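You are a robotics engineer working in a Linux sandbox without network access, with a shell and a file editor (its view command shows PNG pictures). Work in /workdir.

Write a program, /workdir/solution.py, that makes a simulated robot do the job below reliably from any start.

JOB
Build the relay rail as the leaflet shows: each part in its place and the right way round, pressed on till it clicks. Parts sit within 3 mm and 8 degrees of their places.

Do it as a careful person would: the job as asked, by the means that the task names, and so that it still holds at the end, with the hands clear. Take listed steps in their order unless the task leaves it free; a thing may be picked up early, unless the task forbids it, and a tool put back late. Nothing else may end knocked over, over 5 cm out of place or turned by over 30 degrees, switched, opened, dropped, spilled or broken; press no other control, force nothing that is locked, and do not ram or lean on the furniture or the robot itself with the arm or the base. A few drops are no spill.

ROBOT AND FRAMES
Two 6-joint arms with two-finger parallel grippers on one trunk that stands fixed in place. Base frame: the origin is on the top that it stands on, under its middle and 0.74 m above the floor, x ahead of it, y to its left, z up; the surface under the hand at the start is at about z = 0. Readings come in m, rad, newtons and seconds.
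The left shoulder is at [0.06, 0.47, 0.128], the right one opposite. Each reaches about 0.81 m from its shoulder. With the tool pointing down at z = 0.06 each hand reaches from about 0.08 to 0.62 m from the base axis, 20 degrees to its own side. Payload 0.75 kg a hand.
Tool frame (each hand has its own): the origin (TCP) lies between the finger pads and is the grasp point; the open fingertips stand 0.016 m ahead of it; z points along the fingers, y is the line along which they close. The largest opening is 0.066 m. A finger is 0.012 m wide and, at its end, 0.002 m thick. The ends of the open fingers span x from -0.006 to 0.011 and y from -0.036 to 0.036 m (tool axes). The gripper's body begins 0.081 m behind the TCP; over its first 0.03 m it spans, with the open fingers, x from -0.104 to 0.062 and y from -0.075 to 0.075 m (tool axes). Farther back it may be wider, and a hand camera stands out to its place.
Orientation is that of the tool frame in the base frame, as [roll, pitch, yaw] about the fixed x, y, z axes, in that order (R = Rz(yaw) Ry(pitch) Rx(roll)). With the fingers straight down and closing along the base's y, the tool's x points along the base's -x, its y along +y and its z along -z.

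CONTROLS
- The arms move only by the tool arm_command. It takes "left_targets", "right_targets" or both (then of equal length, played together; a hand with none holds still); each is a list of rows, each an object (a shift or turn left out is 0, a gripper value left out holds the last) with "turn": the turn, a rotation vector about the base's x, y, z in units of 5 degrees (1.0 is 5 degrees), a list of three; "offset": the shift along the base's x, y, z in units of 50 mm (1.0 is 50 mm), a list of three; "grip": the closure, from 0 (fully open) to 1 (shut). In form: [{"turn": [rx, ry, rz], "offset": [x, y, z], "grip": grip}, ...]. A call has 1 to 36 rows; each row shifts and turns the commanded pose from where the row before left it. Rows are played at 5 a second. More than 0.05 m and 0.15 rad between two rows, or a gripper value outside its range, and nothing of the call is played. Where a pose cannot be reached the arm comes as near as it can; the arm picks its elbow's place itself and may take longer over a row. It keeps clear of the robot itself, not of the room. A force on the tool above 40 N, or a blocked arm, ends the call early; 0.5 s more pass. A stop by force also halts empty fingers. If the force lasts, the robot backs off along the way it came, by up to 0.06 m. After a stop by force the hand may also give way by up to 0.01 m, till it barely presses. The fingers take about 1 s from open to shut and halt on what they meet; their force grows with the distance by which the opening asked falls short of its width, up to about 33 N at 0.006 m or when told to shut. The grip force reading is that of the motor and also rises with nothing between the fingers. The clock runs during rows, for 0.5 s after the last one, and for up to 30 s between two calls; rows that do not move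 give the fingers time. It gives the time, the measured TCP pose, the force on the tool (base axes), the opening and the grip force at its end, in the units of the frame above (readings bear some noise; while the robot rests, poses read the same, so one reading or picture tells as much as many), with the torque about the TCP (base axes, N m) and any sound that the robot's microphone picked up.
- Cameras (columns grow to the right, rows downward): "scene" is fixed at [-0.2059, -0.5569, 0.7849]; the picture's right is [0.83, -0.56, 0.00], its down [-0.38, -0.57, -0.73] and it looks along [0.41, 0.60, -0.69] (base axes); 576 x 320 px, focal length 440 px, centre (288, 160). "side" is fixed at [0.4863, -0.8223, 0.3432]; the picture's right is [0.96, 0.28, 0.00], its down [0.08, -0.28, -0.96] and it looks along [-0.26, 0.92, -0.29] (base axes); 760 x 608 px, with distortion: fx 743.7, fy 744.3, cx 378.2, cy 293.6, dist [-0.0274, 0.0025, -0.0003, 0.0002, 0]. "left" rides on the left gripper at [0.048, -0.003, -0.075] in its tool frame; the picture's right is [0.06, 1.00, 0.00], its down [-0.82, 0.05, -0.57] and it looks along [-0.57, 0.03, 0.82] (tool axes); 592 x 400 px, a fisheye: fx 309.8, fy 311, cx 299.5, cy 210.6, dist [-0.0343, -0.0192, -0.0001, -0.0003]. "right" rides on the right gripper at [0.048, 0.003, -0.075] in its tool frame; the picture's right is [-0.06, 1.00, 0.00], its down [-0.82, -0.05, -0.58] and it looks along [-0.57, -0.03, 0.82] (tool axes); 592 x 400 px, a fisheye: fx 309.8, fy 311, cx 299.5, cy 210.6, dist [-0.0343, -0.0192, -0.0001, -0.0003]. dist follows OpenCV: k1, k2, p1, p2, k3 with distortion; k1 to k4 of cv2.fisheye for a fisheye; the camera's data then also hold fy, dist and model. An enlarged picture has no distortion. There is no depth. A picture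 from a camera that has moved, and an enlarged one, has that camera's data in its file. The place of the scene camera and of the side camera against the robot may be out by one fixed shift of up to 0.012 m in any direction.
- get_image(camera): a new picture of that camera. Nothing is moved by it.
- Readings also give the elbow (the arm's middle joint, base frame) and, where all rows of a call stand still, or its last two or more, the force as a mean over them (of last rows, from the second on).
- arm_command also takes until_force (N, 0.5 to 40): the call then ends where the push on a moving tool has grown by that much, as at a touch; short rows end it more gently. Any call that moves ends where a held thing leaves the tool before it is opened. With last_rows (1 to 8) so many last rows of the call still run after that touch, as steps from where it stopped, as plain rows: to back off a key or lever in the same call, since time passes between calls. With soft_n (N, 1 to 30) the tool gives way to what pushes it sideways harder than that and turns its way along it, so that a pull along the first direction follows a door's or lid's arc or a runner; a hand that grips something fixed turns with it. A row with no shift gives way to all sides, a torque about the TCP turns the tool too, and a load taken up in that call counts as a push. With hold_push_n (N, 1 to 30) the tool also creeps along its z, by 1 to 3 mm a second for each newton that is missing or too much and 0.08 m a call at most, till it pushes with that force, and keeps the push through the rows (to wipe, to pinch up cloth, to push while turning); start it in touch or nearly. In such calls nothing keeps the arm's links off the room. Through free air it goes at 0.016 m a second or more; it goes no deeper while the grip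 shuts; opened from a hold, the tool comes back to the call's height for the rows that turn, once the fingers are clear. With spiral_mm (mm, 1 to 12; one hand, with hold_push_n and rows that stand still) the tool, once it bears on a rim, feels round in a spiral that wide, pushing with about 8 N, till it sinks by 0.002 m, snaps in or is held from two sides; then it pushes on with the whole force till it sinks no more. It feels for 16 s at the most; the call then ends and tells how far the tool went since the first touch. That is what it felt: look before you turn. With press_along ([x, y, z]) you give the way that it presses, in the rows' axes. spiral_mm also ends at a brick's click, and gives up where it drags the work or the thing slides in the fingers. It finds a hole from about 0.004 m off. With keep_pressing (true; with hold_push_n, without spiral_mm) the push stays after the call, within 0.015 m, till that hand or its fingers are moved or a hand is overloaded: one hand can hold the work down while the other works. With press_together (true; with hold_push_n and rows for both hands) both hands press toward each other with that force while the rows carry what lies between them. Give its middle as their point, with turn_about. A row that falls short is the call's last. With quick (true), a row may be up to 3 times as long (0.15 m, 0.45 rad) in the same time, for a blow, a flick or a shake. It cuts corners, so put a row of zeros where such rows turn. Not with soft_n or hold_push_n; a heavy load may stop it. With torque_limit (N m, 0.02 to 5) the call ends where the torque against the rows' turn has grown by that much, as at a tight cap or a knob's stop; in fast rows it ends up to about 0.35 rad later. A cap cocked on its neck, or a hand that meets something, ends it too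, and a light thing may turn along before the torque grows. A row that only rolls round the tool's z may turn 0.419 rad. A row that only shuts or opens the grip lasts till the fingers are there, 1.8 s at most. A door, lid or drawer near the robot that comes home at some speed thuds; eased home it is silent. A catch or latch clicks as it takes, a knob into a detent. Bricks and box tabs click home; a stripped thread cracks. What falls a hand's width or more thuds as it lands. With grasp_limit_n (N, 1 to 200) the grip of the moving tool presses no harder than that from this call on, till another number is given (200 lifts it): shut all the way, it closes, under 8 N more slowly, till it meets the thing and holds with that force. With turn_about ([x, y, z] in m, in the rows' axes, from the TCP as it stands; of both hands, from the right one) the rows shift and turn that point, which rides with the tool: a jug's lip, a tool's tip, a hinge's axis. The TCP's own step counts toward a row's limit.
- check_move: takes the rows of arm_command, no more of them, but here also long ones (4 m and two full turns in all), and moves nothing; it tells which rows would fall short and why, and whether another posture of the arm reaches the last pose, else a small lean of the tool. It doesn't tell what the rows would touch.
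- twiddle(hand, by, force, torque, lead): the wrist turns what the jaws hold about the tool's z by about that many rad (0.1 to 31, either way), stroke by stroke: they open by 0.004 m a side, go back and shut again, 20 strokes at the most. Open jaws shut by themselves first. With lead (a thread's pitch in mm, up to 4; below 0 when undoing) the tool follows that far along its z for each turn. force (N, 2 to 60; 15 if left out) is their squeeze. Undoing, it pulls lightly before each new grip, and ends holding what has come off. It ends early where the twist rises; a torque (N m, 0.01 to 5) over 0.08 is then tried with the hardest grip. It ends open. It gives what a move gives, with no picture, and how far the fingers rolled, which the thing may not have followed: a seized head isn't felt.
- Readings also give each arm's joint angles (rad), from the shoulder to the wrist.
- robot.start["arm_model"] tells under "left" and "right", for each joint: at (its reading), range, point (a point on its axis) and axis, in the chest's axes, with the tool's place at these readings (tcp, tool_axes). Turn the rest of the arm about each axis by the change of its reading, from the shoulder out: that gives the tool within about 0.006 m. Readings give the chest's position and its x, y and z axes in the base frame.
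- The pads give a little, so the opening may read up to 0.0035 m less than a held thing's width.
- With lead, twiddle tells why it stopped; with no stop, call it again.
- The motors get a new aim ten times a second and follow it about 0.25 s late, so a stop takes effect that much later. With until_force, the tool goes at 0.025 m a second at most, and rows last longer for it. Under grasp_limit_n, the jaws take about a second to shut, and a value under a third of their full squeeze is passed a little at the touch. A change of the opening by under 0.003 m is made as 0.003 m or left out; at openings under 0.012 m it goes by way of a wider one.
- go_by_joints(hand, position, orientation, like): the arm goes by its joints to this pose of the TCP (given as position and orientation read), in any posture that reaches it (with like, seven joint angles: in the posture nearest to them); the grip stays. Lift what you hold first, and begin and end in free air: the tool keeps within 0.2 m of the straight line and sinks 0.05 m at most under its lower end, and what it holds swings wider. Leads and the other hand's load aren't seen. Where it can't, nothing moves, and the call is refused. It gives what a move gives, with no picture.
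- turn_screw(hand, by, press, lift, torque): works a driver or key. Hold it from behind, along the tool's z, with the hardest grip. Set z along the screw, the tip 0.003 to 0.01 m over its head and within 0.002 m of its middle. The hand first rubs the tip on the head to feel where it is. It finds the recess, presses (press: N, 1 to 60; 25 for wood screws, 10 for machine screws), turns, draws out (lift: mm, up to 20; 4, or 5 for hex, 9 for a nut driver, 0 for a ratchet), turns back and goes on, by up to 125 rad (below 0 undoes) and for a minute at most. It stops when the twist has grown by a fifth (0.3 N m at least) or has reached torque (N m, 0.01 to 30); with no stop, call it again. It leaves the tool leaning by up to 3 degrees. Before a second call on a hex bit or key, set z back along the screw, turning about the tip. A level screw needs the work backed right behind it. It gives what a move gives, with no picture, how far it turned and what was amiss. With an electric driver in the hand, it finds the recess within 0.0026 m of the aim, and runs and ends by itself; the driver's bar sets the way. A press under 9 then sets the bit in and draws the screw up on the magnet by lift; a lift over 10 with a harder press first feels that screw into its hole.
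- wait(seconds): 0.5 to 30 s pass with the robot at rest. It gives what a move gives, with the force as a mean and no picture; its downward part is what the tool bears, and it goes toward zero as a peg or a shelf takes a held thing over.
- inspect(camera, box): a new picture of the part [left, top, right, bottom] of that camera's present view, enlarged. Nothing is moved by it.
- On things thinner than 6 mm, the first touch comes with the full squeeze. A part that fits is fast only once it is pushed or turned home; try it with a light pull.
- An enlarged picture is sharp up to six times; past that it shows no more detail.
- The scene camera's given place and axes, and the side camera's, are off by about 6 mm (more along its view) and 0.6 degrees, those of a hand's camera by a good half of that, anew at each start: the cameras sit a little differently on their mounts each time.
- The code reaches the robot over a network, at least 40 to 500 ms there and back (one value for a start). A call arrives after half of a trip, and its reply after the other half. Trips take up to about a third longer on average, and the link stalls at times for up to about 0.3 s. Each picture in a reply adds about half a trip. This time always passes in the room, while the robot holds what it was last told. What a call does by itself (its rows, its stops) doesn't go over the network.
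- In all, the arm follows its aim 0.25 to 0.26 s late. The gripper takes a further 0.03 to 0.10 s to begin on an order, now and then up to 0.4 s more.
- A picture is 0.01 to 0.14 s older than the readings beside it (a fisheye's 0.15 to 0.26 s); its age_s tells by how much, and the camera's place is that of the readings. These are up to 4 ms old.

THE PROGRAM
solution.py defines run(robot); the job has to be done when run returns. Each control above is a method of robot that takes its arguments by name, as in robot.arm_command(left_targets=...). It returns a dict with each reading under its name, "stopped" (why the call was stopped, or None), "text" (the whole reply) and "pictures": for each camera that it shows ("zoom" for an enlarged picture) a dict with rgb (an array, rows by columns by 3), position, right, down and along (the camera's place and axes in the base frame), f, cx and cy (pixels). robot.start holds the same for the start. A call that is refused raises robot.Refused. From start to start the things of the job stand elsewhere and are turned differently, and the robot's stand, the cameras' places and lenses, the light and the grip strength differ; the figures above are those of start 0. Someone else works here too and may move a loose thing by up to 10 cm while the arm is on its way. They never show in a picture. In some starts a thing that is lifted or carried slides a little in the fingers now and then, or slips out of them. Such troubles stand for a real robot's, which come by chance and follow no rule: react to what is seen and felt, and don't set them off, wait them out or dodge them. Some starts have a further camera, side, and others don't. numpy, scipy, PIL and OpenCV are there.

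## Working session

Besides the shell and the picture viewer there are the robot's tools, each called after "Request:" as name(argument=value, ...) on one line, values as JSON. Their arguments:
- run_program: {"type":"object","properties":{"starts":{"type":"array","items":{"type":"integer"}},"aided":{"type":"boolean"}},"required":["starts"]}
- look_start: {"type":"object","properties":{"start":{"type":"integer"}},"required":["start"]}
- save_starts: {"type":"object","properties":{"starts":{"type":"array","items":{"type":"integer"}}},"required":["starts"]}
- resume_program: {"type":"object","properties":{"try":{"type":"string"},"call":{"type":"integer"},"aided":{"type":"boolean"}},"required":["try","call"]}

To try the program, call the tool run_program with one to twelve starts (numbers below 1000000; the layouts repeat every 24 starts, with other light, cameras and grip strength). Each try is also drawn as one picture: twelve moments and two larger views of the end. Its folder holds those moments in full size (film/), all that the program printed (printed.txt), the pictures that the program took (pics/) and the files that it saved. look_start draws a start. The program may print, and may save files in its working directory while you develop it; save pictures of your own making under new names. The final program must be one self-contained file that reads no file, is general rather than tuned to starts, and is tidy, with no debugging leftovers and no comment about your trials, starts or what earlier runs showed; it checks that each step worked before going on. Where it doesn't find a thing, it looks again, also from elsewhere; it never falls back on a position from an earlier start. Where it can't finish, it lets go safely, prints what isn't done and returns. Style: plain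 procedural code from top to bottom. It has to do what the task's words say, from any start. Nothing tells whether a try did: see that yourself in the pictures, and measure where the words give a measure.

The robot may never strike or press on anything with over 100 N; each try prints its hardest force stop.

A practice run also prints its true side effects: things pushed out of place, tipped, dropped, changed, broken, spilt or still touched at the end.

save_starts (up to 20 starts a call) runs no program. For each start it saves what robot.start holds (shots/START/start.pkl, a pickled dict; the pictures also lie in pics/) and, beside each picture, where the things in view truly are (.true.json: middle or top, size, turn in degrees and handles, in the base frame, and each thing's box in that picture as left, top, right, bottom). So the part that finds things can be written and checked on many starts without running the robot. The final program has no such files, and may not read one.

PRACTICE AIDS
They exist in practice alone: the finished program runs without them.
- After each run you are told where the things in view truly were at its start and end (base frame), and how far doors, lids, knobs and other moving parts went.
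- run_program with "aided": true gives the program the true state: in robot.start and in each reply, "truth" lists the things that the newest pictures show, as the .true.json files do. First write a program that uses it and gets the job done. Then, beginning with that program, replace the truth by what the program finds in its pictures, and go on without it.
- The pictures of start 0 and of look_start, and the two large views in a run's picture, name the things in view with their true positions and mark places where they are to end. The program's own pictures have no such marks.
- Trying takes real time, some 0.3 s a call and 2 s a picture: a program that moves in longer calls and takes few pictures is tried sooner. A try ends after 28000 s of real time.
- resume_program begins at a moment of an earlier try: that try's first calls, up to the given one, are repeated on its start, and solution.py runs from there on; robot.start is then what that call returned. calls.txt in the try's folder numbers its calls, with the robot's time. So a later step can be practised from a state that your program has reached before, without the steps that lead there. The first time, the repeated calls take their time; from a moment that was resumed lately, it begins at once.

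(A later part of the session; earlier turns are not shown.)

```bash
cd /workdir && cat src/f_motion.py src/g_look.py
```

```text
# ---------------------------------------------------------------- moving

PLAY = np.array([2.6, 9.8, 7.0, 2.2, 2.9, 2.3]) / 1000
STIFFNESS = np.array([90, 310, 330, 75, 95, 13]) * 1000
DROOP = np.array([0, 22.8, 18.8, 83, 29, 0]) / 1e6


def sag(joints):
    """How far the joints give under the arm's own weight."""
    elbow, wrist, tool, axes = links(joints)
    tip = tool[..., :3, 3]
    levers = [tip, wrist + (elbow + tip) / 2, wrist + tip / 2 - 1.5 * elbow] + [(tip - wrist) / 2] * 3
    return -cross(axes, np.stack(levers, -2))[..., 2] * DROOP


def listen(cell, arm, reply):
    """Counts the parts that are heard to click in or come off."""
    heard = reply.get("heard", "")
    cell["clicks"] += heard.count("snap") - heard.count("pop")
    if "pop" in heard:
        cell["suspect"] = carry(tool_of(arm), PINCH)
    return reply


def command(cell, arm, rows):
    """Plays rows and notes the readings and sounds. Returns whether all of them were played."""
    reply = listen(cell, arm, cell["robot"].arm_command(**{arm["name"] + "_targets": rows}))
    take_readings(arm, reply)
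    if arm["part"] and arm["opening"] < 2.5:
        lose(arm["part"], tool_of(arm)[:3, 3])
        arm["part"] = None
    if reply["stopped"] or any("out of reach" in key for key in reply):
        arm.update(aim=links(arm["joints"] - sag(arm["joints"]))[2], goal=arm["joints"], in_step=False)
        return False
    return True


def grip(cell, arm, opening):
    command(cell, arm, [{"grip": float(np.clip(1 - opening / 66, 0, 1))}])


def drive(cell, arm, path, opening=None, rest=1, force=0.0):
    """Follows a joint path, aiming beyond it by the joints' friction and sag, and by what bears down with force (N)."""
    path = np.vstack([arm["goal"], path])
    ways = np.clip(np.diff(path, axis=0) / 0.0004, -1, 1)
    joints, load = path[-1] + arm["offsets"], np.array([0, 0, -force])
    torques = jacobian(joints).T @ np.r_[load, cross(links(joints)[2][:3, :3] @ PINCH, load)]
    aims = path + np.vstack([ways[:1], ways]) * PLAY - sag(path) + arm["trim"] + torques / STIFFNESS
    arm["goal"], rows = path[-1], []
    for pose in links(aims)[2]:
        step = difference(pose, arm["aim"])
        step = np.round(step / max(1, np.linalg.norm(step[:3]) / 49.5, np.linalg.norm(step[3:]) / 0.148), 6)
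        rows.append({"offset": (step[:3] / 50).tolist(), "turn": (step[3:] / (5 * DEG)).tolist()})
        arm["aim"] = nudged(arm["aim"], step)
    if opening is not None:
        rows[0]["grip"] = float(np.clip(1 - opening / 66, 0, 1))
    rows += [{"offset": [0, 0, 0]}] * rest
    return all(command(cell, arm, rows[first:first + 36]) for first in range(0, len(rows), 36))


def get_in_step(cell, arm):
    """Rises a little by the joints, after which the commanded pose is known again."""
    aim = shift(0, 0, 15) @ links(arm["joints"])[2]
    angles = [np.arctan2(aim[2, 1], aim[2, 2]), -np.arcsin(aim[2, 0]), np.arctan2(aim[1, 0], aim[0, 0])]
    try:
        reply = cell["robot"].go_by_joints(hand=arm["name"], position=((aim[:3, 3] + arm["origin"]) / 1000).tolist(),
                                           orientation=np.array(angles).tolist(),
                                           like=np.insert(arm["joints"] * SIGNS[arm["name"]], 2, 0).tolist())
        take_readings(arm, listen(cell, arm, reply))
        arm.update(aim=aim, goal=arm["joints"], trim=np.zeros(6), in_step=not reply["stopped"])
    except cell["robot"].Refused:
        log("go_by_joints refused", __import__("sys").exc_info()[1])  # DEV
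        arm["goal"] = arm["joints"]


def paced(arm, path, pace):
    """Thins a dense joint path to rows of at most pace mm that ease in and out."""
    steps = np.diff(tool_at(arm, path), axis=0)
    efforts = [np.linalg.norm(steps[:, :3, 3], axis=1) / pace, np.linalg.norm(steps[:, :3, :3], axis=(1, 2)) / 0.175,
               np.abs(np.diff(path, axis=0)).max(1) / 0.2]
    effort = np.r_[0, np.cumsum(np.max(efforts, 0) + 1e-9)]
    order = np.arange(int(effort[-1] + 2.6) if effort[-1] > 0.5 else 1)
    shares = np.minimum(1, 0.3 + 0.4 * np.minimum(order, order[::-1]))
    marks = np.cumsum(shares) / shares.sum() * effort[-1]
    return np.column_stack([np.interp(marks, effort, column) for column in path.T])


def straight(arm, start, end):
    """The joints along a straight move of the tool."""
    step = difference(end, start)
    return joints_for(arm, np.array([nudged(start, step * share) for share in np.linspace(0, 1, 9)]))


def glide(cell, arm, tool, pace=12, **options):
    return drive(cell, arm, paced(arm, straight(arm, tool_at(arm, arm["goal"]), tool), pace), **options)


def steer(cell, arm, tool, offsets, tolerance, tries=4):
    """Goes to a pose by way of these offsets from it, mending the aim till the readings show the fingertips there.

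    Returns False where the hand is held up on its way.
    """
    stages = [shift(*offset) @ tool for offset in offsets] + [tool] * tries
    for number, stage in enumerate(stages):
        arm["goal"] = arm["joints"]
        if not glide(cell, arm, stage, 10):
            return False
        miss = carry(tool_of(arm), PINCH) - carry(stage, PINCH)
        log("steer", number, miss.round(1))  # DEV
        if np.linalg.norm(miss) > (4 if number else 7):
            return False
        arm["trim"] = arm["trim"] + 0.8 / (1 + 0.6 * number) * (arm["goal"] - arm["joints"])
        if stage is tool and np.linalg.norm(miss / tolerance) < 1 + 0.12 * (number - len(offsets)):
            break
    return True


def rise(cell, arm, height):
    arm["goal"] = arm["joints"]
    return glide(cell, arm, shift(0, 0, height) @ tool_of(arm), rest=2)


def swing(arm, start, end, lift, bow):
    """A joint path on which the wrist goes straight, but for an arch upward and a bow to the side."""
    shares = np.linspace(0, 1, 41)[:, None]
    progress = np.interp(shares, [0, 0.12, 0.88, 1], [0, 0.02, 0.98, 1]) if lift else shares
    path = start + (end - start) * progress + arm["offsets"]
    wrists = links(path[[0, -1]])[1]
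    wrists = wrists[0] + (wrists[1] - wrists[0]) * progress + np.sin(np.pi * progress) * bow
    wrists[:, 2:] += lift * np.sin(np.pi / 2 * np.minimum(1, 5 * np.minimum(shares, 1 - shares)))
    path[:, :3] = shoulder_joints(wrists)
    return path - arm["offsets"]


def route(cell, arm, start, end):
    """The lowest free path between two postures, for the arm and what it holds."""
    obstacles = room_for(cell, arm)
    best, best_gap = None, -np.inf
    for bow, lift in itertools.product(([0, 0, 0], [90, 0, 0], [-70, 0, 0]), (0, 25, 55, 100)):
        path = swing(arm, start, end, lift, bow)
        tools = tool_at(arm, path)
        gap = np.minimum(hand_gaps(obstacles, tools, arm["opening"]), arm_gaps(obstacles, arm, path))
        if arm["part"]:
            gap = np.minimum(gap, gaps(obstacles, spread(tools @ arm["hold"], arm["part"]["shape"]["edge"][::5])))
        wanted = np.minimum(12, np.minimum(gap[0] + np.arange(41), gap[-1] + np.arange(41)[::-1]))
        spare = (gap - wanted).min() - 100 * (path[:, 2].min() < min(0.42, start[2]) - 0.01 or path[:, 2].max() > 2.95)
        if spare > best_gap:
            best, best_gap = path, spare
        if spare > -2:
            break
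    return best if best_gap > -10 else None


def travel(cell, arm, joints, **options):
    """Goes to a posture through free air, and rises and tries again where the arm is stopped."""
    part = arm["part"]
    for _ in range(3):
        if not arm["in_step"]:
            get_in_step(cell, arm)
        arm["trim"] = arm["trim"] * np.exp(-2 * np.abs(joints - arm["goal"]).max())
        path = route(cell, arm, arm["goal"], joints)
        if path is None or arm["part"] is not part:
            log("no route", arm["name"], arm["goal"], joints)  # DEV
            return False
        if drive(cell, arm, paced(arm, path, 38), **options):
            return arm["part"] is part
    return False


# ---------------------------------------------------------------- looking

SIGHT = unit(np.array([-0.26, 0, 1.0]))
UNSEEN = block(box(2000, 2000, (0, 58)))  # stands in for the parts till they are found


def picture_pose(picture):
    left, _, right = np.linalg.svd(np.array([picture["right"], picture["down"], picture["along"]]).T)
    pose = shift(*(np.array(picture["position"]) * 1000))
    pose[:3, :3] = left @ right
    return pose


def snap(cell, arm, target, radius):
    """An enlarged picture from the arm's camera, of what lies within radius of the target."""
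    tool = tool_at(arm, arm["joints"])
    pose, lens = tool @ arm["mount"], arm["lens"]
    local = carry(inverse(pose), target)
    middle = unit(local[:2]) * np.arctan2(np.linalg.norm(local[:2]), local[2]) * lens["f"] + [lens["cx"], lens["cy"]]
    half = np.clip(np.arctan2(radius, np.linalg.norm(local)) * lens["f"], 50, 170)
    middle = np.clip(middle, half, np.array(lens["rgb"].shape[1::-1]) - half)
    frame = [int(value) for value in np.r_[middle - half, middle + half]]
    picture = listen(cell, arm, cell["robot"].inspect(camera=arm["name"], box=frame))["pictures"]["zoom"]
    view = {"rgb": picture["rgb"], "pose": pose, "focal": picture["f"], "centre": np.array([picture["cx"], picture["cy"]]) - 0.5,
            "joints": arm["joints"], "slack": 0.6}
    blocked = np.zeros(view["rgb"].shape[:2], np.uint8)
    for hull in finger_hulls(arm["opening"]):
        grown = (hull[:, None] + box(*[arm["blur"]] * 3)).reshape(-1, 3)
        corners = np.clip(pixels_of(view, carry(tool, grown)), -2e4, 2e4).astype(np.int32)
        cv2.fillConvexPoly(blocked, cv2.convexHull(corners), 1)
    view["blocked"] = blocked
    view["table"] = table_colour(arm, view)
    return view


def table_colour(arm, view):
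    """The colour that the table top has in a picture, which takes out the camera's cast and exposure."""
    height, width = view["blocked"].shape
    pixels = np.array(list(itertools.product(range(6, width, 14), range(6, height, 14))))
    rays, eye = rays_of(view, pixels), view["pose"][:3, 3]
    x, y, _ = (eye - rays * eye[2] / np.minimum(rays[:, 2:], -0.01)).T
    colours = view["rgb"][pixels[:, 1], pixels[:, 0]] + 1.0
    free = view["blocked"][pixels[:, 1], pixels[:, 0]] == 0
    if len(arm["casts"]) < 8:
        bare = free & (y > -200) & (y < 100) & ((np.abs(x) > 160) | (np.abs(y) > 70))
        greenest = colours[bare if bare.sum() > 60 else free]
        greenest = np.median(greenest[np.argsort(greenest[:, 0] / greenest[:, 1])[:len(greenest) * 4 // 5]], 0)
        arm["casts"].append(greenest / greenest[1])
    cast = np.median(arm["casts"], 0)
    redness, blueness = np.log(colours / colours[:, 1:2] / cast).T[::2]
    table = free & (np.abs(redness) < 0.035) & (np.abs(blueness) < 0.09) & (colours[:, 1] > 45)
    plate = free & (np.abs(redness - 0.1) < 0.06) & (np.abs(x) < 150) & (np.abs(np.abs(y) - 38) < 20) & (colours[:, 1] > 45)
    levels = np.r_[colours[table, 1], colours[plate, 1] / 1.33, [140] * 5]
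    return cast * np.percentile(levels, 55)


def viewpoints(cell, arm, target, distance, leans=(0, 0.3, 0.6)):
    """Free postures in which the arm's camera looks at the target, with the way that it looks in each."""
    leanings = [turn(lean * np.cos(way), lean * np.sin(way), 0) for lean in leans for way in np.arange(8 if lean else 1) * np.pi / 4]
    upright = turn(0, np.pi + np.arcsin(-SIGHT[0]), 0)
    tools = (np.array(leanings)[:, None] @ np.array([turn(0, 0, k * np.pi / 6) @ upright for k in range(12)])).reshape(-1, 4, 4)
    ways = tools[:, :3, :3] @ SIGHT
    tools[:, :3, 3] = target - distance * ways - tools[:, :3, :3] @ arm["mount"][:3, 3]
    joints = joints_for(arm, tools)
    keep = np.flatnonzero(within_reach(joints))
    if len(keep):
        obstacles = room_for(cell, arm)
        free = hand_gaps(obstacles, tools[keep], 66, 14 + arm["blur"] * 4) > 13 + arm["blur"] * 4
        keep = keep[free & (arm_gaps(obstacles, arm, joints[keep]) > 8)]
    return joints[keep], ways[keep]


def park(cell, arm):
    side = np.sign(arm["origin"][1])
    joints = np.array([-0.15 * side, -0.35, 1.9, 0, 1.55, 0])
    if np.abs(arm["goal"] - joints).max() < 0.05 or travel(cell, arm, joints, rest=0):
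        return True
    return rise(cell, arm, 50) and travel(cell, arm, joints, rest=0)


def look_round(cell, arm, point, distance, radii, count, facing=None):
    """Views of a point from several sides, one for each radius; one side is to show what faces the given way."""
    park(cell, partner(cell, arm))
    (joints, ways), views, alike = viewpoints(cell, arm, point, distance, (0, 0.35, 0.7)), [], 0.0
    if not len(joints):
        return views
    costs, screens = 0.1 * strain(joints) + 0.3 * cell["dice"].random(len(joints)), screens_near(cell, point)
    if count == 1:
        costs += 2 * np.linalg.norm(ways[:, :2], axis=1)
    elif screens is not None and (others := outside_by(screens, point[None])[0] > 12).any():
        costs += [3 * hidden(screens[others], point + box(24, 24, 6), point - distance * way).mean() for way in ways]
    for _ in range(count + 2):
        showing = 0 if facing is None or views else np.minimum(-ways @ facing, 0.55)
        best = (costs + 0.5 * np.abs(joints - arm["goal"]).max(1) + 6 * alike - 4 * showing).argmin()
        costs[best] += 9
        if len(views) < count * len(radii) and travel(cell, arm, joints[best], opening=66, rest=2):
            alike = np.maximum(alike, ways @ ways[best] - 0.72)
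            views += [snap(cell, arm, point, radius) for radius in radii]
    return views


def look_at(cell, point, *options):
    """Looks round a point with the nearer arm, or else with the other."""
    near, far = cell["arms"][::1 if point[0] < 0 else -1]
    return look_round(cell, near, point, *options) or look_round(cell, far, point, *options)


def plate_template():
    """The plate from above as tones, 2 mm a pixel."""
    image = np.zeros((140, 320, 3), np.float32)
    image[10:130, 9:311], image[53:87, 21:299], image[11:18, 30:290] = (0.15, 0, 0.2), (0.2, -0.05, 0.35), (0.45, -1, 0.05)
    for x in range(35, 286, 25):
        image[68:73, x - 7:x + 8] = 0.15, 0, -0.6
    return cv2.GaussianBlur(cv2.resize(image, None, fx=0.5, fy=0.5, interpolation=cv2.INTER_AREA), (0, 0), 1.2)


def search_plate(view, turns):
    """Where the plate roughly is in a view whose own place is in doubt."""
    x, y = np.meshgrid(np.arange(-150, 150) * 2.0 + 1, np.arange(-105, 105) * 2.0 + 1)
    grid, template, found = np.stack([x, y, x * 0 + PLATE_TOP], -1), plate_template(), []
    for angle in turns:
        pixels = pixels_of(view, carry(turn(0, 0, angle), grid))
        image = np.maximum(tones_of(sample(view, pixels, 2)) * in_sight(view, pixels)[..., None], [-9, -9, -0.5]).astype(np.float32)
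        _, score, _, (column, row) = cv2.minMaxLoc(cv2.matchTemplate(image, template, cv2.TM_CCORR))
        found.append((score, turn(0, 0, angle) @ shift(2 * column - 140, 2 * row - 140, 0)))
    return max(found, key=lambda item: item[0])[1]


def sight_plate(view, doubt):
    """The plate's pose in a view, with its score and weight."""
    guess = search_plate(view, np.arange(-24, 25, 3) * DEG * min(1, doubt / 40)) if doubt > 8 else np.eye(4)
    best = fit_pose(PLATE, fit_pose(PLATE, guess, [view], min(doubt, 9))[0], [view], 3)
    for slip in (0, -25, 25, -12, 12, -50, 50) * 2:
        if best[1] < 0.64:
            again = fit_pose(PLATE, fit_pose(PLATE, best[0] @ shift(slip, 0, 0), [view], 9)[0], [view], 3)
            best = max(best, again, key=lambda item: item[1])
    return best


def set_errors(arm, errors):
    arm["shoulder"] = shift(*errors[:3]) @ arm["nominal"][0]
    arm["offsets"], arm["mount"] = errors[3:9], nudged(arm["nominal"][1], errors[9:])


def solve_errors(arm):
    """Finds the shoulder's place, the joints' offsets and the camera's mount from the sightings of the plate."""
    spreads = np.r_[50, 50, 0.5, [0.06] * 6, [3] * 3, [0.005] * 3]

    def misses(scaled):
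        set_errors(arm, scaled * spreads)
        cameras = tool_at(arm, np.array([item[0] for item in arm["sightings"]])) @ arm["mount"]
        each = np.array([weight @ difference(camera, seen) for camera, (_, seen, weight) in zip(cameras, arm["sightings"])])
        return np.r_[(each / (1 + dot(each, each)[:, None] / 30) ** 0.25).ravel(), scaled]

    result = least_squares(misses, arm["errors"], method="lm")
    arm["errors"] = result.x
    return np.linalg.norm(misses(result.x)[:-15].reshape(-1, 6), axis=1)


def add_sighting(arm, view, doubt):
    pose, score, certainty = sight_plate(dict(toned(view), slack=0.001), doubt)
    log("sighting", score, dd(pose, np.eye(4)))  # DEV
    if score < 0.5:
        return False
    lever = np.eye(6)
    lever[:3, 3:] = np.cross(np.eye(3), view["pose"][:3, 3] - carry(pose, PLATE["middle"])).T
    lever = np.kron(np.eye(2), pose[:3, :3].T) @ lever
    spread_of = lever @ inverse(certainty) @ lever.T * 4 + np.diag([0.15 ** 2] * 3 + [0.0006 ** 2] * 3)
    arm["sightings"].append((view["joints"], inverse(pose) @ view["pose"], np.linalg.cholesky(inverse(spread_of)).T))
    return True


def calibrate(cell, arm):
    """Looks at the plate in postures as unlike as can be, to learn where the hand truly is at given readings."""
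    side, tried, sightings = -np.sign(arm["origin"][1]), [], arm["sightings"]
    for number in range(30):
        target = np.array([side * (30, 100, 60, -50, 110)[number % 5], 0, PLATE_TOP])
        distance = 290 if len(sightings) < 2 else (230, 270, 195)[number % 3]
        leans = (0.05, 0.25) if len(sightings) < 2 else (0.2, 0.45) if len(sightings) < 5 else (0.2, 0.5, 0.8)
        joints, ways = viewpoints(cell, arm, target, distance, leans)
        if len(joints):
            novelty = np.min([np.linalg.norm((joints - other) * [2, 2, 2, 1, 2, 0.6], axis=1) for other in tried] or [0], 0)
            worth = novelty * min(1, len(sightings) / 4) - 0.06 * strain(joints) - 9 * ways[:, 2] * (not tried)
            tried.append(joints[worth.argmax()])
            doubt = [60, 25, 15, 10, 10, 6][min(5, len(sightings))]
            if travel(cell, arm, tried[-1], rest=2) and add_sighting(arm, snap(cell, arm, target, distance * 0.55), doubt):
                solve_errors(arm)
                cell["fixtures"] = fixtures_round(cell["arms"]) + [UNSEEN]
                arm["blur"] = max(2.0, 8.0 - len(sightings))
        if len(sightings) == 14:
            break
    while len(sightings) > 5 and (misses := solve_errors(arm)).max() > 4.2:
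        del sightings[misses.argmax()]
    log("calibrated", len(tried), solve_errors(arm), arm["shoulder"][:3, 3], arm["offsets"] / DEG)  # DEV
    return len(sightings) >= 7


def make_arm(robot, name):
    """An arm as its readings give it, in a frame where the plate is taken to lie squarely ahead of the robot."""
    start = robot.start
    origin = (np.array(start["arm_model"][name]["point"][1]) + np.round(start["chest position"], 3)) * 1000
    arm = {"name": name, "origin": origin, "lens": start["pictures"][name], "errors": np.zeros(15), "sightings": [], "casts": [],
           "trim": np.zeros(6), "part": None, "hold": None, "blur": 7.0}
    take_readings(arm, start)
    mount = inverse(shift(*origin) @ links(arm["joints"])[2]) @ picture_pose(arm["lens"])
    arm["nominal"] = (turn(0, 0, np.pi / 2) @ shift(*(origin - [270, 0, 0])), mount)
    set_errors(arm, np.zeros(15))
    arm.update(aim=links(arm["joints"])[2], goal=arm["joints"], in_step=False)
    return arm


def make_cell(robot):
    arms = [make_arm(robot, name) for name in ("left", "right")]
    return {"robot": robot, "arms": arms, "parts": parts_list(), "fixtures": fixtures_round(arms) + [UNSEEN], "clicks": 0,
            "suspect": np.zeros(3), "dice": np.random.default_rng(0)}
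```

```bash
cd /workdir && cat src/h_find.py
```

```text
# ---------------------------------------------------------------- finding the parts

CHIP, SPINS = 20, 36


def templates_of(shape):
    """The shape's looks from all round, CHIP pixels in radius: for each way of looking, its edges and its colours."""
    if "templates" not in shape:
        rng, radius, count = np.random.default_rng(0), np.linalg.norm(shape["size"]) / 2, 230
        rotations, edges, patches = [], [], []
        for k in range(count):
            camera = turn(0, 0, 2.399963 * k) @ turn(0, np.arccos(1 - (2 * k + 1) / count), 0) @ shift(0, 0, -250)
            view = {"pose": shift(*shape["middle"]) @ camera, "focal": 250 * CHIP / radius, "centre": np.array([40, 40]),
                    "blocked": np.zeros((80, 80))}
            lines, (pixels, tints, areas) = outline(shape, np.eye(4), view), patches_of(shape, np.eye(4), view)
            weights = np.cumsum(lines["weight"] * np.where(lines["before"] == lines["behind"], 0.4, 1))
            chosen = np.searchsorted(weights, (np.arange(52) + 0.5) / 52 * weights[-1])
            edges.append(np.hstack([lines["pixels"] - 40, lines["direction"]])[chosen])
            areas = areas * np.where(tints > COLOUR["blur"], 1, 0.001)
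            chosen = np.searchsorted(np.cumsum(areas), (np.arange(30) + rng.random(30)) / 30.01 * areas.sum())
            patches.append(np.column_stack([pixels - 40, tints])[chosen])
            rotations.append(camera[:3, :3].T)
        spun, edges, patches = spins(2, np.arange(SPINS) * 2 * np.pi / SPINS)[:, None], np.array(edges), np.array(patches)
        flat = np.swapaxes(spun[..., :2, :2], -1, -2)
        ways = edges[..., 2:] @ flat
        layers = np.concatenate([np.round(np.arctan2(ways[..., 1], ways[..., 0]) / np.pi * 8) % 8,
                                 np.broadcast_to(8 + patches[..., 2], (SPINS, count, 30))], -1)
        spots = np.round(np.concatenate([edges[..., :2], patches[..., :2]], 1) @ flat) + CHIP + 1
        shape["templates"] = ((spun @ np.array(rotations)).reshape(-1, 3, 3).astype(np.float32),
                              np.stack([layers, spots[..., 1], spots[..., 0]]).reshape(3, SPINS * count, -1).astype(np.uint8))
    return shape["templates"]


def chip_layers(view, point, radius, reach, colours):
    """The view as if aimed at the point, at the templates' scale: eight layers of edges and one for each colour."""
    ahead = unit(point - view["pose"][:3, 3])
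    right = unit(cross(view["pose"][:3, 1], ahead))
    axes = np.column_stack([right, cross(ahead, right), ahead])
    steps = np.arange(-2 * (CHIP + 1 + reach), 2 * (CHIP + 1 + reach) + 1) / 2 * radius / CHIP
    pixels = pixels_of(view, point + steps[:, None, None] * axes[:, 1] + steps[:, None] * axes[:, 0])
    level = int(np.clip(np.log2(np.linalg.norm(pixels[60, 60] - pixels[60, 61])) + 0.5, 0, 4))
    tones, seen = tones_of(sample(view, pixels, level)), in_sight(view, pixels)
    across, down = (cv2.Sobel(tones, -1, *order) for order in ((1, 0), (0, 1)))
    xx, yy, xy = dot(across, across), dot(down, down), dot(across, down)
    strength = (xx + yy) / (xx + yy + 0.35 ** 2) * np.sqrt((xx + yy) / (cv2.dilate(xx + yy, np.ones((3, 3))) + 1e-6))
    angle = np.arctan2(2 * xy, xx - yy)
    layers = [cv2.dilate(strength * np.maximum(np.cos(angle - k * np.pi / 4), 0) ** 2, np.ones((4, 4))) for k in range(8)]
    layers += [likeness(colour, tones) for colour in colours]
    stack = np.zeros((8 + len(COLOURS), len(steps) // 2 + 1, len(steps) // 2 + 1), np.uint8)
    stack[[*range(8), *(8 + colour for colour in colours)]] = [cv2.pyrDown(np.where(seen, layer * 255, 90).astype(np.uint8)) for layer in layers]
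    return stack, axes


def guesses(shape, view, point, leaning, reach):
    """The few poses near the point whose templates suit the view best; they lie on a face unless leaning is allowed."""
    radius = np.linalg.norm(shape["size"]) / 2
    layers, axes = chip_layers(view, point, radius, reach, set(shape["tint"]))
    rotations, features = templates_of(shape)
    rotations = axes @ rotations
    flat = np.abs(rotations[:, 2]).max(1) > np.cos(11 * DEG)
    keep = np.flatnonzero(flat | leaning)
    windows = np.lib.stride_tricks.sliding_window_view(layers, (2 * reach + 1,) * 2, (1, 2))
    scores = np.vstack([windows[tuple(features[:, some])].sum(1, np.uint16) for some in np.array_split(keep, len(keep) // 200 + 1)])
    best, poses = scores.max((1, 2)).astype(float), []
    for number in range(8 if leaning else 4):
        k = (best * (flat[keep] | (number > 3))).argmax()
        row, column = np.unravel_index(scores[k].argmax(), scores.shape[1:])
        pose = shift(*(point + axes[:, :2] @ [column - reach, row - reach] * radius / CHIP))
        pose[:3, :3] = cv2.Rodrigues(rotation_vector(rotations[keep[k]]))[0]
        poses.append(pose @ shift(*-shape["middle"]))
        for twin in (rotations[keep[k]], rotations[keep[k]] * [-1, -1, 1]):
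            best[(rotations[keep] * twin).sum((1, 2)) > 1 + 2 * np.cos(25 * DEG)] = 0
    return poses


SEEDS = {"beige": (110, ["end stop"]), "green": (250, ["earth terminal"]), "blue": (250, ["neutral terminal", "blue socket"]),
         "grey": (350, ["line terminal", "grey socket"]), "white": (200, ["power supply", "white relay"]),
         "black": (50, ["fuse terminal", "black socket", "clear relay", "white relay"]), "red": (50, ["bridge", "red lamp"]),
         "yellow": (60, ["fuse carrier", "yellow lamp"]), "jade": (50, ["green lamp"]), "orange": (150, ["orange relay"]),
         "copper": (90, ["clear relay"])}
SURVEY = [(x, y) for x, column in ((360, (200, 40, -120)), (230, (-170, 10, 200)), (80, (140, 0, -160)), (-80, (-160, 0, 140)),
                                   (-250, (210, 20, -170)), (-400, (-110, 50, 210)), (-530, (170, 0))) for y in column]
GOOD_ENOUGH = 0.35


def cover(mask, view, hulls, grow=1.5):
    """Paints convex hulls, grown a little, into a mask of half the view's size."""
    for corners in hulls:
        points = np.vstack([corners + (corners[k] - corners) * share for k in (0, -1) for share in (0, 0.3, 0.6)])
        points = (points[:, None] + box(2, 2, 2) * grow).reshape(-1, 3)
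        points = points[(points - view["pose"][:3, 3]) @ view["pose"][:3, 2] > 3]
        if len(points) > 2:
            cv2.fillConvexPoly(mask, cv2.convexHull(np.clip(pixels_of(view, points) / 2, -1e4, 1e4).astype(np.int32)), 1)
    return mask


def hulls_of(parts):
    return [carry(part["pose"], corners) for part in parts for corners in part["shape"]["hulls"]]


def seeds_in(cell, view):
    """The blots of part colours that nothing known accounts for, as colour, place, area and view."""
    tones = tones_of(toned(view)["levels"][1])
    size, eye = tones.shape[:2], view["pose"][:3, 3]
    rays = rays_of(view, np.stack(np.meshgrid(np.arange(size[1]), np.arange(size[0])), -1) * 2)
    x, y, _ = np.moveaxis(eye - rays * eye[2] / np.minimum(rays[..., 2:], -0.01), 2, 0)
    usable = (x > -592) & (x < 420) & (np.abs(y - 50) < 370) & ((np.abs(x) > 215) | (y < 202)) & (view["blocked"][::2, ::2] == 0)
    known = hulls_of(lying(cell)) + [item["corners"] for item in cell["fixtures"][2:] if np.ptp(item["corners"], axis=0).max() < 850]
    usable &= cover(np.zeros(size, np.uint8), view, known) == 0
    plate, holder, stripe = (cover(np.zeros(size, np.uint8), view, hulls) > 0
                             for hulls in (PLATE["hulls"], HOLDER["hulls"], [box(260, (-59, -52), (8, 8))]))
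    usual = {"beige": plate | holder, "grey": plate, "white": plate | (tones[..., 2] < 0.15), "yellow": stripe, "copper": holder}
    supports = [body(part["shape"], part["pose"]) for part in mounted(cell)] + cell["fixtures"][:2]
    seeds = []
    for colour, (least, _) in SEEDS.items():
        mask = (likeness(COLOUR[colour], tones) > 0.45) & usable & ~usual.get(colour, np.False_)
        mask = cv2.morphologyEx(mask.astype(np.uint8), cv2.MORPH_OPEN, np.ones((3, 3)))
        _, _, stats, middles = cv2.connectedComponentsWithStats(cv2.morphologyEx(mask, cv2.MORPH_CLOSE, np.ones((5, 5))))
        for count, middle in zip(stats[1:, 4], middles[1:]):
            ray = rays_of(view, middle * 2)
            area = count * (2 * eye[2] / ray[2] / view["focal"]) ** 2 / np.linalg.norm(ray)
            if area > least:
                points = eye + ray * (np.arange(120, 7, -4)[:, None] - eye[2]) / ray[2]
                seeds.append((colour, points[np.argmax(gaps(supports, points[:, None]) < 10)], area, view))
    return seeds


def screens_near(cell, point, but=None, more=()):
    """The solids that may hide something at the point."""
    items = cell["fixtures"] + list(more) + bodies(cell, but)
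    items += [body(arm["part"]["shape"], tool_of(arm) @ arm["hold"]) for arm in cell["arms"] if arm["part"] and arm["part"] is not but]
    items += [block(carry(tool_of(arm), corners)) for arm in cell["arms"] for corners in HOUSINGS + finger_hulls(arm["opening"])
              if np.linalg.norm(tool_of(arm)[:3, 3] - point) < 75]
    near = [item for item in items if (np.maximum(item["low"] - point, point - item["high"]) < 60).all()]
    return stack_planes([planes for item in near for planes in item["solids"][:2]]) if near else None


def views_of(views, point, radius, count=3):
    """The views that show most of what lies round the point, cut down to it."""
    ring = point + drum(radius * 0.7, -5, 5)
    shares = [in_sight(view, pixels_of(view, ring)).mean() - np.linalg.norm(point - view["pose"][:3, 3]) / 4000 for view in views]
    return [toned(views[k], point, radius + 25) for k in np.argsort(shares)[::-1][:count] if shares[k] > 0.4]


def colour_score(shape, pose, views, screens):
    """How well the colours in the views suit the shape, and how much of it they show, both from 0 to 1."""
    total, weight = 1.0, 2.0
    for view in views:
        pixels, tints, areas = patches_of(shape, pose, view, screens)
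        if len(tints):
            areas = areas * (tints > COLOUR["blur"])
            total += likeness(tints, tones_of(sample(view, pixels[None], 1))[0]) @ areas
            weight += areas.sum()
    return total / weight, min(1, 9 * weight / (shape["tint"] > COLOUR["blur"]).sum())


def judge(shape, pose, views, doubt, screens, prior=None):
    """Fits a pose and scores it by its edges and its colours."""
    pose, score, _ = fit_pose(shape, pose, views, doubt, prior, screens)
    return score * np.prod(colour_score(shape, pose, views, screens)) ** 0.5 / shape["crispness"], pose


def footing(cell, shape, pose, steps=np.zeros((1, 3))):
    """The gap under a shape, shifted by each of the steps; an upright plug may be sunk in the holder or in a mounted part."""
    slotted = cell["fixtures"][1:2] + [body(part["shape"], part["pose"]) for part in mounted(cell)]
    points = carry(pose, shape["face"][::2]) + steps[:, None]
    sunk = (shape["face"][::2, 2] < shape["plug"] - 0.1) & (pose[2, 2] > 0.9)
    return np.minimum(gaps(slotted, points[:, ~sunk]), gaps(cell["fixtures"][:1], points))


def rested(cell, shape, pose, eye):
    """The pose moved along the line of sight till the shape about rests on what lies under it."""
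    middle = carry(pose, shape["middle"])
    steps = (eye - middle) / (eye - middle)[2] * np.arange(-40, 50, 1.0)[:, None]
    return shift(*steps[np.argmax(footing(cell, shape, pose, steps) > -1)]) @ pose


def levelled(shape, pose):
    """The pose tipped about the shape's middle onto the nearest face."""
    upward = pose[:3, np.abs(pose[2, :3]).argmax()]
    axis = cross(upward * np.sign(upward[2]), UP)
    middle = shift(*shape["middle"])
    return nudged(pose @ middle, np.r_[0, 0, 0, unit(axis) * np.arcsin(np.linalg.norm(axis))]) @ inverse(middle)


def grounded(cell, shape, screens, score, pose):
    """Marks a fit down where the shape would float, be sunk, or lean, above all with nothing to lean on."""
    if apart(levelled(shape, pose), pose)[1] > 2 * DEG:
        score *= 0.94 if screens is not None and outside_by(screens, carry(pose, shape["face"][::2])).min() < 3 else 0.75
    return score * np.interp(footing(cell, shape, pose)[0], [-9, -3, 3, 10], [0.3, 1, 1, 0.75]), pose


def laid(cell, shape, pose, views, doubt, screens):
    """The better of two fits, a free one and one that lies on a face."""
    free = judge(shape, pose, views, doubt, screens, (pose, belief(UP, 6, 50, 90, 40)))
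    flat = rested(cell, shape, levelled(shape, free[1]), views[0]["pose"][:3, 3])
    fits = [free, judge(shape, flat, views, 4, screens, (flat, belief(UP, 1.5, 50, 90, 0.2)))]
    return highest(grounded(cell, shape, screens, *fit) for fit in fits)


def highest(fits):
    return max(fits, key=lambda fit: fit[0])


def look_alikes(shape):
    """The turns under which a shape's outline stays the same."""
    return [turn(0, 0, angle * DEG) for angle in range(0, 360, 90 if shape["size"][0] == shape["size"][1] else 180)]


def right_way(shape, pose, views, screens):
    """The pose turned so that the shape's sign lies on the dark patch, where the views show that clearly."""
    if shape["sign"] is None:
        return pose
    x, y, z = shape["sign"]
    points = np.array(list(itertools.product(np.linspace(*span(x), 5), np.linspace(*y, 4), [z])))
    poses = np.array([pose @ extra for extra in look_alikes(shape)])
    spots, darkness = spread(poses, points), np.zeros(len(poses))
    for view in views:
        pixels, eye = pixels_of(view, spots), view["pose"][:3, 3]
        seen = in_sight(view, pixels) & (unit(eye - spots) @ pose[:3, 2] > 0.25)
        if screens is not None:
            seen &= ~hidden(screens, spots.reshape(-1, 3), eye).reshape(seen.shape)
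        if seen.sum(1).min() > 5:
            darkness -= (tones_of(sample(view, pixels, 1))[..., 2] * seen).sum(1) / seen.sum(1)
    log("way", darkness - darkness[0])  # DEV
    return poses[darkness.argmax()] if darkness.max() - darkness[0] > 0.12 else pose


def best_pose(cell, shape, point, views, leaning, screens, reach=8):
    """The best pose for a shape near a point, with its score."""
    first, doubt = views[0], np.linalg.norm(shape["size"]) / 14
    starts = [rested(cell, shape, pose, first["pose"][:3, 3]) for pose in guesses(shape, first, point, leaning, reach)]
    found = sorted((judge(shape, pose, [first], doubt, screens, (pose, belief(UP, 3, 50, 90, 20))) for pose in starts), key=lambda fit: -fit[0])
    turns = look_alikes(shape) if shape["sign"] else [np.eye(4)]
    found = [laid(cell, shape, pose @ extra, views, 5, screens) for score, pose in found[:4] for extra in turns
             if score > max(0.2, found[0][0] * 0.75)]
    return highest(found) if found else (0.0, None)


def find_parts(cell, views):
    """Looks for the missing parts in the views. Returns the places of the blots that remain unexplained."""
    for leaning, needed in ((False, 0.52), (True, GOOD_ENOUGH), (None, None)):
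        missing = {part["name"] for part in cell["parts"] if part["pose"] is None}
        seeds, found = [], []
        for seed in sorted((seed for view in views for seed in seeds_in(cell, view)) if missing else [], key=lambda seed: -seed[2]):
            fresh = all(seed[0] != other[0] or np.linalg.norm(seed[1] - other[1]) > 6 + other[2] ** 0.5 / 4 for other in seeds)
            if fresh and missing & set(SEEDS[seed[0]][1]):
                seeds.append(seed)
        if needed is None or not seeds:
            return [seed[1] for seed in seeds]
        for colour, point, area, view in seeds:
            if any(score > 0.6 and gaps([body(SHAPES[name], pose)], point[None], enough=5) < 4 for score, pose, name in found):
                continue
            screens = screens_near(cell, point)
            for name in sorted(missing & set(SEEDS[colour][1])):
                shape, minor = SHAPES[name], colour in ("black", "copper") and "relay" in name
                radius = np.linalg.norm(shape["size"]) / 2
                near = views_of([view], point, radius) + views_of([other for other in views if other is not view], point, radius, 2)
                if near and (area < 2200 if minor else area > np.prod(np.sort(shape["size"])[:2]) / 3):
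                    found.append((*best_pose(cell, shape, point, near, leaning, screens, 14 if minor else 9), name))
        for score, pose, name in sorted(found, key=lambda fit: -fit[0]):
            part = next((part for part in cell["parts"] if part["name"] == name and part["pose"] is None), None)
            if part and score > needed:
                core = (part["shape"]["hulls"][0] + part["shape"]["hulls"][0].mean(0)) / 2
                if gaps(cell["fixtures"] + bodies(cell), carry(pose, core)) > -1:
                    part["pose"] = pose
                    part["score"] = score  # DEV
                    log("found", name, score, middle_of(part), pose[2, :3])  # DEV
        cell["found"] = cell.get("found", []) + found  # DEV


def take_in(cell, views):
    """Forgets the loose parts that the views show to be gone, then looks for all missing ones."""
    for part in lying(cell):
        near = [] if part["done"] else views_of(views, middle_of(part), radius_of(part))
        if near:
            suited, shown = colour_score(part["shape"], part["pose"], near, screens_near(cell, middle_of(part), part))
            if suited < 0.3 and shown > 0.6:
                log("gone", suited, shown)  # DEV
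                lose(part, middle_of(part))
    return find_parts(cell, views)


def search(cell, wanted):
    """Looks for parts where they were last seen, then over the whole table and closely at what is in doubt there."""
    def found():
        return all(part["pose"] is not None for part in wanted)

    for part, (distance, radius) in itertools.product(wanted, ((290, 150), (200, 80))):
        if part["pose"] is None and part["last_seen"] is not None:
            take_in(cell, look_at(cell, part["last_seen"], distance, [radius], 3))
    for scatter in (0, 110):
        if not found():
            spots = np.array(SURVEY) + scatter * (cell["dice"].random(2) - 0.5)
            blots = take_in(cell, [view for spot in spots for view in look_at(cell, np.r_[spot, 10], 290, [145], 1)])
            for blot in sorted(blots[:10], key=lambda blot: blot[0]):
                if not found() and gaps(bodies(cell), blot[None] + UP) > 5:
                    take_in(cell, look_at(cell, blot, 200, [75], 2))
    return found()
```

```bash
cd /workdir && cat src/i_plan.py src/k_main.py
```

```text
# ---------------------------------------------------------------- planning

HOVER, REGRASP = 35, 12.0


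def grasps_of(shape):
    """Ways to take a shape: the tool's poses in its frame, the widths, and how ill each suits carrying and pressing."""
    if "grasps" not in shape:
        top, tip, rows = shape["hulls"][0], shape["corners"][shape["corners"][:, 2] == 0], []
        blocks = [top, top] + [box(*(np.ptp(tip, axis=0)[:2] + 4), (0, top[:, 2].max()))] * (len(tip) == 4)
        for number, (axis, side, angle) in enumerate(itertools.product(range(len(blocks)), (-1, 1), range(0, 360, 10))):
            middle, half, closing = blocks[axis].mean(0), np.ptp(blocks[axis], axis=0) / 2, np.eye(3)[axis]
            approach, tool = carry(turn(*closing * angle * DEG), np.roll(closing, 1)), np.eye(4)
            tool[:3, :3] = np.column_stack([cross(side * closing, approach), side * closing, approach])
            offsets = np.unique(np.array(list(itertools.product((-1, -0.45, 0, 0.45, 1), repeat=3))) * (half - 2) * (1 - closing), axis=0)
            pads = offsets[:, None] + carry(tool, PAD - PINCH)
            loose = 1 - np.clip(((half - np.abs(pads) + 9 * closing).min(2) + 1) / 3.5, 0, 1).mean(1)
            keep = (loose < 0.7) & (offsets @ approach < 0.4 * half @ np.abs(approach))
            for pinch, lack in zip(middle + offsets[keep], loose[keep]):
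                carrying = 16 * lack ** 2 + 0.03 * np.linalg.norm(pinch - shape["middle"]) + 6 * (axis == 2)
                pressing = 10 * lack ** 2 + (pinch[0] ** 2 + pinch[1] ** 2) / 6 + 0.04 * pinch[2] + 20 * (1 + approach[2])
                rows.append((shift(*pinch) @ tool @ shift(*-PINCH), 2 * half[axis], carrying, pressing, number))
        grasps = dict(zip(("tools", "widths", "carrying", "pressing", "turns"), map(np.array, zip(*rows))))
        aloft = shift(0, 0, 500)
        free = hand_gaps([body(shape, aloft)], aloft @ grasps["tools"], grasps["widths"] + 5, 3) > 2.2
        shape["grasps"] = {key: values[free] for key, values in grasps.items()}
    return shape["grasps"]


def crowding(obstacles, tools, widths, slack):
    """What it costs to have the hand, open and shut, so near to things; a touch from above does the least harm."""
    raised = shift(0, 0, 1.5) @ tools
    gap = np.minimum(hand_gaps(obstacles, raised, np.minimum(widths + slack, 66), 4), hand_gaps(obstacles, raised, widths - 1, 4))
    return 1.2 * (4 - gap) ** 2 + 3 * (1 + tools[..., 2, 2]) + 25 * (gap < 0.3) + NEVER * (gap < -1.5)


def grasp_costs(cell, obstacles, pose, grasps, slack):
    """For each arm and grasp, what it costs to have the fingers round a part at this pose with some slack."""
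    tools = pose @ grasps["tools"]
    costs, some = np.full((2, len(tools)), NEVER), np.flatnonzero(tools[:, 2, 2] < -0.4)
    for row, arm in zip(costs, cell["arms"] if len(some) else []):
        low, high = joints_for(arm, tools[some]), joints_for(arm, shift(0, 0, HOVER) @ tools[some])
        row[some] = np.maximum(strain(low), strain(high)) + NEVER * (arm_gaps(cell["fixtures"], arm, low) < 6)
    some = np.flatnonzero(costs.min(0) < NEVER)
    if len(some):
        costs[:, some] += crowding(obstacles, tools[some], grasps["widths"][some], slack)
    return costs.ravel()


def free_spots(obstacles, radius):
    """The roomiest place in each patch of the table, with a cost for lack of room and for distance from the plate."""
    corner, free, spots = np.array([-560, -290]), np.pad(np.ones((240, 498), np.uint8), ((9, 1), (1, 1))), []
    for item in obstacles:
        cv2.fillConvexPoly(free, cv2.convexHull(((item["corners"][:, :2] - corner) / 2).astype(np.int32)), 0)
    room = 2 * cv2.distanceTransform(free, cv2.DIST_L2, 5)
    for row, column in itertools.product(range(0, 250, 50), range(0, 500, 50)):
        _, most, _, place = cv2.minMaxLoc(room[row:row + 50, column:column + 50])
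        spot = corner + 2 * (np.array(place) + [column, row])
        if most > radius + 8 and all(np.linalg.norm(spot - other[:2]) > 35 for other in spots):
            spots.append(np.r_[spot, max(radius + 30 - most, 0) / 8 + np.linalg.norm(spot) / 300])
    return np.array(spots).reshape(-1, 3)


def rests_for(cell, part, obstacles, grasps):
    """Poses in which the part can be put down, with the rough cost of each grasp there."""
    shape, poses, costs = part["shape"], [], []
    faces = [turn(np.pi / 2, 0, 0), turn(-np.pi / 2, 0, 0), turn(np.pi, 0, 0)] if part["hosts"] else [np.eye(4)]
    for face in faces + [turn(0, np.pi / 2, 0), turn(0, -np.pi / 2, 0)]:
        size = np.abs(carry(face, shape["size"]))
        rest = shift(0, 0, size[2] / 2) @ face @ shift(*-shape["middle"])
        spots = free_spots(obstacles, np.linalg.norm(size[:2]) / 2)
        here = np.array([shift(x, y, 0) @ turn(0, 0, yaw * DEG) @ rest for x, y, _ in spots for yaw in range(0, 360, 30)]).reshape(-1, 4, 4)
        bare = crowding([], rest @ grasps["tools"], grasps["widths"], 14) + 0.3 * size[2] / size[:2].min()
        some = np.flatnonzero(bare < NEVER)
        _, firsts, groups = np.unique(grasps["turns"][some], return_index=True, return_inverse=True)
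        cost = np.full((len(here), 2, len(bare)), NEVER, np.float32)
        for number, arm in enumerate(cell["arms"]):
            strains = strain(joints_for(arm, here[:, None] @ grasps["tools"][some[firsts]]))
            cost[:, number, some] = strains[:, groups] + bare[some] + np.repeat(spots[:, 2:], 12, 0)
        poses.append(here)
        costs.append(cost.reshape(len(here), 2 * len(bare)))
    return np.vstack(poses), np.vstack(costs)


def seat_of(part):
    """Where a part belongs, given how its hosts sit."""
    steps = [difference(host["pose"], host["place"]) for host in part["hosts"] if host["done"]]
    if not steps:
        return part["place"]
    middle = np.mean([host["place"] for host in part["hosts"]], 0)
    return nudged(middle, np.mean(steps, 0)) @ inverse(middle) @ part["place"]


def turns_of(shape):
    """The turns in which a shape may be mounted."""
    return [np.eye(4)] if shape["sign"] else look_alikes(shape)


def plan(cell, part, aside=False):
    """The first move of the cheapest chain that seats a part, or None; its rest is None where it goes to the seat.

    With aside, the chain has to begin with a move to the table. The more often a part has been tried, the more chance
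    has a say in the choice.
    """
    grasps, obstacles = grasps_of(part["shape"]), cell["fixtures"] + bodies(cell, part)
    count, carrying = len(grasps["widths"]), np.tile(grasps["carrying"], 2).astype(np.float32)
    takes = np.array([grasp_costs(cell, obstacles, part["pose"], grasps, slack) + extra for slack, extra in ((14, 0), (7, 2.5))])
    takes += 3 * max(0, part["tries"] - 2) * cell["dice"].random((2, 60))[:, grasps["turns"] // 4].ravel()
    built = cell["fixtures"] + [body(other["shape"], other["place"]) for other in cell["parts"][:part["number"]]]
    seats = [seat_of(part) @ extra for extra in turns_of(part["shape"])]
    ends = np.array([grasp_costs(cell, built if aside else obstacles, seat, grasps, 5) for seat in seats])
    last = (ends.min(0) + carrying + np.tile(grasps["pressing"], 2)).astype(np.float32)
    direct = takes.min(0) + last + NEVER * aside - 2 * min(part["tries"], 6) * (takes.min(0) + last < NEVER)
    choice, chain, total = direct.argmin(), [], direct.min()
    if total > REGRASP + 6:
        rests, costs = rests_for(cell, part, obstacles, grasps)
        checked = np.zeros(len(rests), bool)
        for _ in range(60 if len(rests) else 0):
            onward, values = [last], []
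            for _ in range(3):
                values.append((costs + onward[-1]).min(1) + np.float32(REGRASP) - checked)
                onward.append((costs + values[-1][:, None]).min(0) + carrying)
            totals = np.vstack([direct, takes.min(0) + onward[1:]])
            level, choice = np.unravel_index(totals.argmin(), totals.shape)
            chain, grasp, total = [], choice, totals.min()
            for k in reversed(range(level)):
                chain.append((costs[:, grasp] + values[k]).argmin())
                grasp = (costs[chain[-1]] + onward[k]).argmin()
            if checked[chain].all() or total >= NEVER:
                break
            for rest in (rest for rest in chain if not checked[rest]):
                costs[rest] = np.maximum(costs[rest], grasp_costs(cell, obstacles, rests[rest], grasps, 14))
                checked[rest] = True
    if total >= NEVER / 2 or (chain and costs[chain[0], choice] >= NEVER):
        return None
    return {"arm": cell["arms"][choice // count], "grasp": grasps["tools"][choice % count], "width": grasps["widths"][choice % count],
            "slack": (14, 7)[takes[:, choice].argmin()], "rest": rests[chain[0]] if chain else None, "cost": total}


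def held_grasp(arm):
    return {"tools": inverse(arm["hold"])[None], "widths": np.array([arm["opening"] + 1]), "turns": np.zeros(1)}


def held_cost(cell, arm, pose, slack):
    """What it costs to bring the held part to a pose and let go of it there."""
    return grasp_costs(cell, cell["fixtures"] + bodies(cell), pose, held_grasp(arm), slack)[int(arm is cell["arms"][1])]


def rest_for_held(cell, arm):
    """The best place to put down the part as it is held."""
    rests, costs = rests_for(cell, arm["part"], cell["fixtures"] + bodies(cell), held_grasp(arm))
    costs = costs[:, int(arm is cell["arms"][1])] + 2 * cell["dice"].random(len(costs))
    total, best = min(((costs[k] + held_cost(cell, arm, rests[k], 14), k) for k in np.argsort(costs)[:60]), default=(NEVER, 0))
    return rests[best] if total < NEVER else None


def in_the_way(cell, part):
    """The loose parts that lie on a part's place, or could hardly be taken once it is mounted."""
    others, seated = [], body(part["shape"], part["place"])
    for other in lying(cell, part):
        points = carry(other["pose"], other["shape"]["edge"])
        gap = np.maximum(seated["low"] - points, points - seated["high"] - [8, 0, 0])[:, :2].max(1).min()
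        if gap < 50 and not other["done"]:
            obstacles, grasps = cell["fixtures"] + bodies(cell, other), grasps_of(other["shape"])
            now, later = ((grasp_costs(cell, obstacles + more, other["pose"], grasps, 7) + np.tile(grasps["carrying"], 2)).min()
                          for more in ([], [seated]))
            if (now < NEVER and later > now + 5) or (gap < 7 and points[:, 2].max() > seated["low"][2]):
                others.append(other)
    return sorted(others, key=lambda other: other["tries"])


# ---------------------------------------------------------------- the job

RAIL_PARTS = ["end stop", "earth terminal", "neutral terminal", "line terminal", "line terminal", "fuse terminal", "power supply",
              "black socket", "blue socket", "grey socket", "end stop"]
PLUG_INS = [("bridge", (3, 4), 0, 12), ("fuse carrier", (5,), 0, 10), ("red lamp", (7,), -19.7, 8), ("green lamp", (8,), -19.7, 8),
            ("yellow lamp", (9,), -19.7, 8), ("clear relay", (7,), 7, 8), ("orange relay", (8,), 7, 8), ("white relay", (9,), 7, 8)]


def parts_list():
    """The parts in the leaflet's order, each with its place, the parts that it plugs into, and how deep it goes."""
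    parts = [{"name": name, "place": shift(x, 0, RAIL_TOP - 5), "hosts": [], "depth": 5} for name, (x, _) in zip(RAIL_PARTS, FIELDS)]
    for name, numbers, y, depth in PLUG_INS:
        hosts = [parts[number] for number in numbers]
        place = np.mean([host["place"] for host in hosts], 0) @ shift(0, y, SHAPES[hosts[0]["name"]]["size"][2] - depth)
        parts.append({"name": name, "place": place, "hosts": hosts, "depth": depth})
    for number, part in enumerate(parts):
        part.update(number=number, shape=SHAPES[part["name"]], pose=None, last_seen=None, done=False, tries=0)
    return parts


def handle(cell, part, aside=False):
    """Makes one move with a loose part, to its place or to the table. Returns False where there is no way to take it."""
    part["tries"] += 1
    move = plan(cell, part, aside)
    if not measure(cell, move["arm"] if move else cell["arms"][int(middle_of(part)[0] > 0)], part):
        return True
    move = plan(cell, part, aside)
    log("PLAN", part["name"], "aside" * aside, part["tries"], move and (move["arm"]["name"], round(float(move["cost"])), move["rest"] is None, carry(move["grasp"], PINCH), move["grasp"][:3, 2]))  # DEV
    if move and take(cell, part, move):
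        if move["rest"] is None:
            mount(cell, move["arm"], part)
        if move["arm"]["part"]:
            park(cell, partner(cell, move["arm"]))
            put_down(cell, move["arm"], move["rest"])
    return move is not None


def advance(cell, part):
    """Does the next thing that brings a part nearer to being mounted: finds it, makes room, or moves it."""
    if part["pose"] is None:
        search(cell, [part])
        return
    for other in in_the_way(cell, part):
        if other["pose"] is not None and other["tries"] < 6 and handle(cell, other, aside=True):
            return
    if part["pose"] is not None and not handle(cell, part):
        spots = np.array([middle_of(part), part["place"][:3, 3]])
        others = [other for other in lying(cell, part) if not other["done"]]
        if others:
            handle(cell, min(others, key=lambda other: np.linalg.norm(spots - middle_of(other), axis=1).min() + 15 * other["tries"]), aside=True)


def build(cell):
    for arm in cell["arms"]:
        if not (park(cell, partner(cell, arm)) and calibrate(cell, arm)):
            print("The plate could not be made out with the", arm["name"], "hand's camera.")
            return
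    cell["fixtures"] = fixtures_round(cell["arms"])
    search(cell, cell["parts"])
    checkpoint(cell)  # DEV
    work(cell)


def work(cell):
    rounds = np.zeros(len(cell["parts"]), int)
    while (part := next((part for part in cell["parts"] if not part["done"]), None)) and rounds[part["number"]] < 24:
        rounds[part["number"]] += 1 + 3 * (part["pose"] is None)
        advance(cell, part)
        make_fast(cell)
        checkpoint(cell)  # DEV


def run(robot):
    cell = make_cell(robot)
    try:
        build(cell)
    except robot.Refused as refusal:
        print("The robot refused a call:", refusal)
    for arm in cell["arms"]:
        if arm["part"]:
            put_down(cell, arm)
    for arm in sorted(cell["arms"], key=lambda arm: -tool_of(arm)[2, 3]):
        park(cell, arm)
    missing = [part["name"] for part in cell["parts"] if not part["done"]]
    print("Not mounted: " + ", ".join(missing) if missing else "All parts are mounted.")
```

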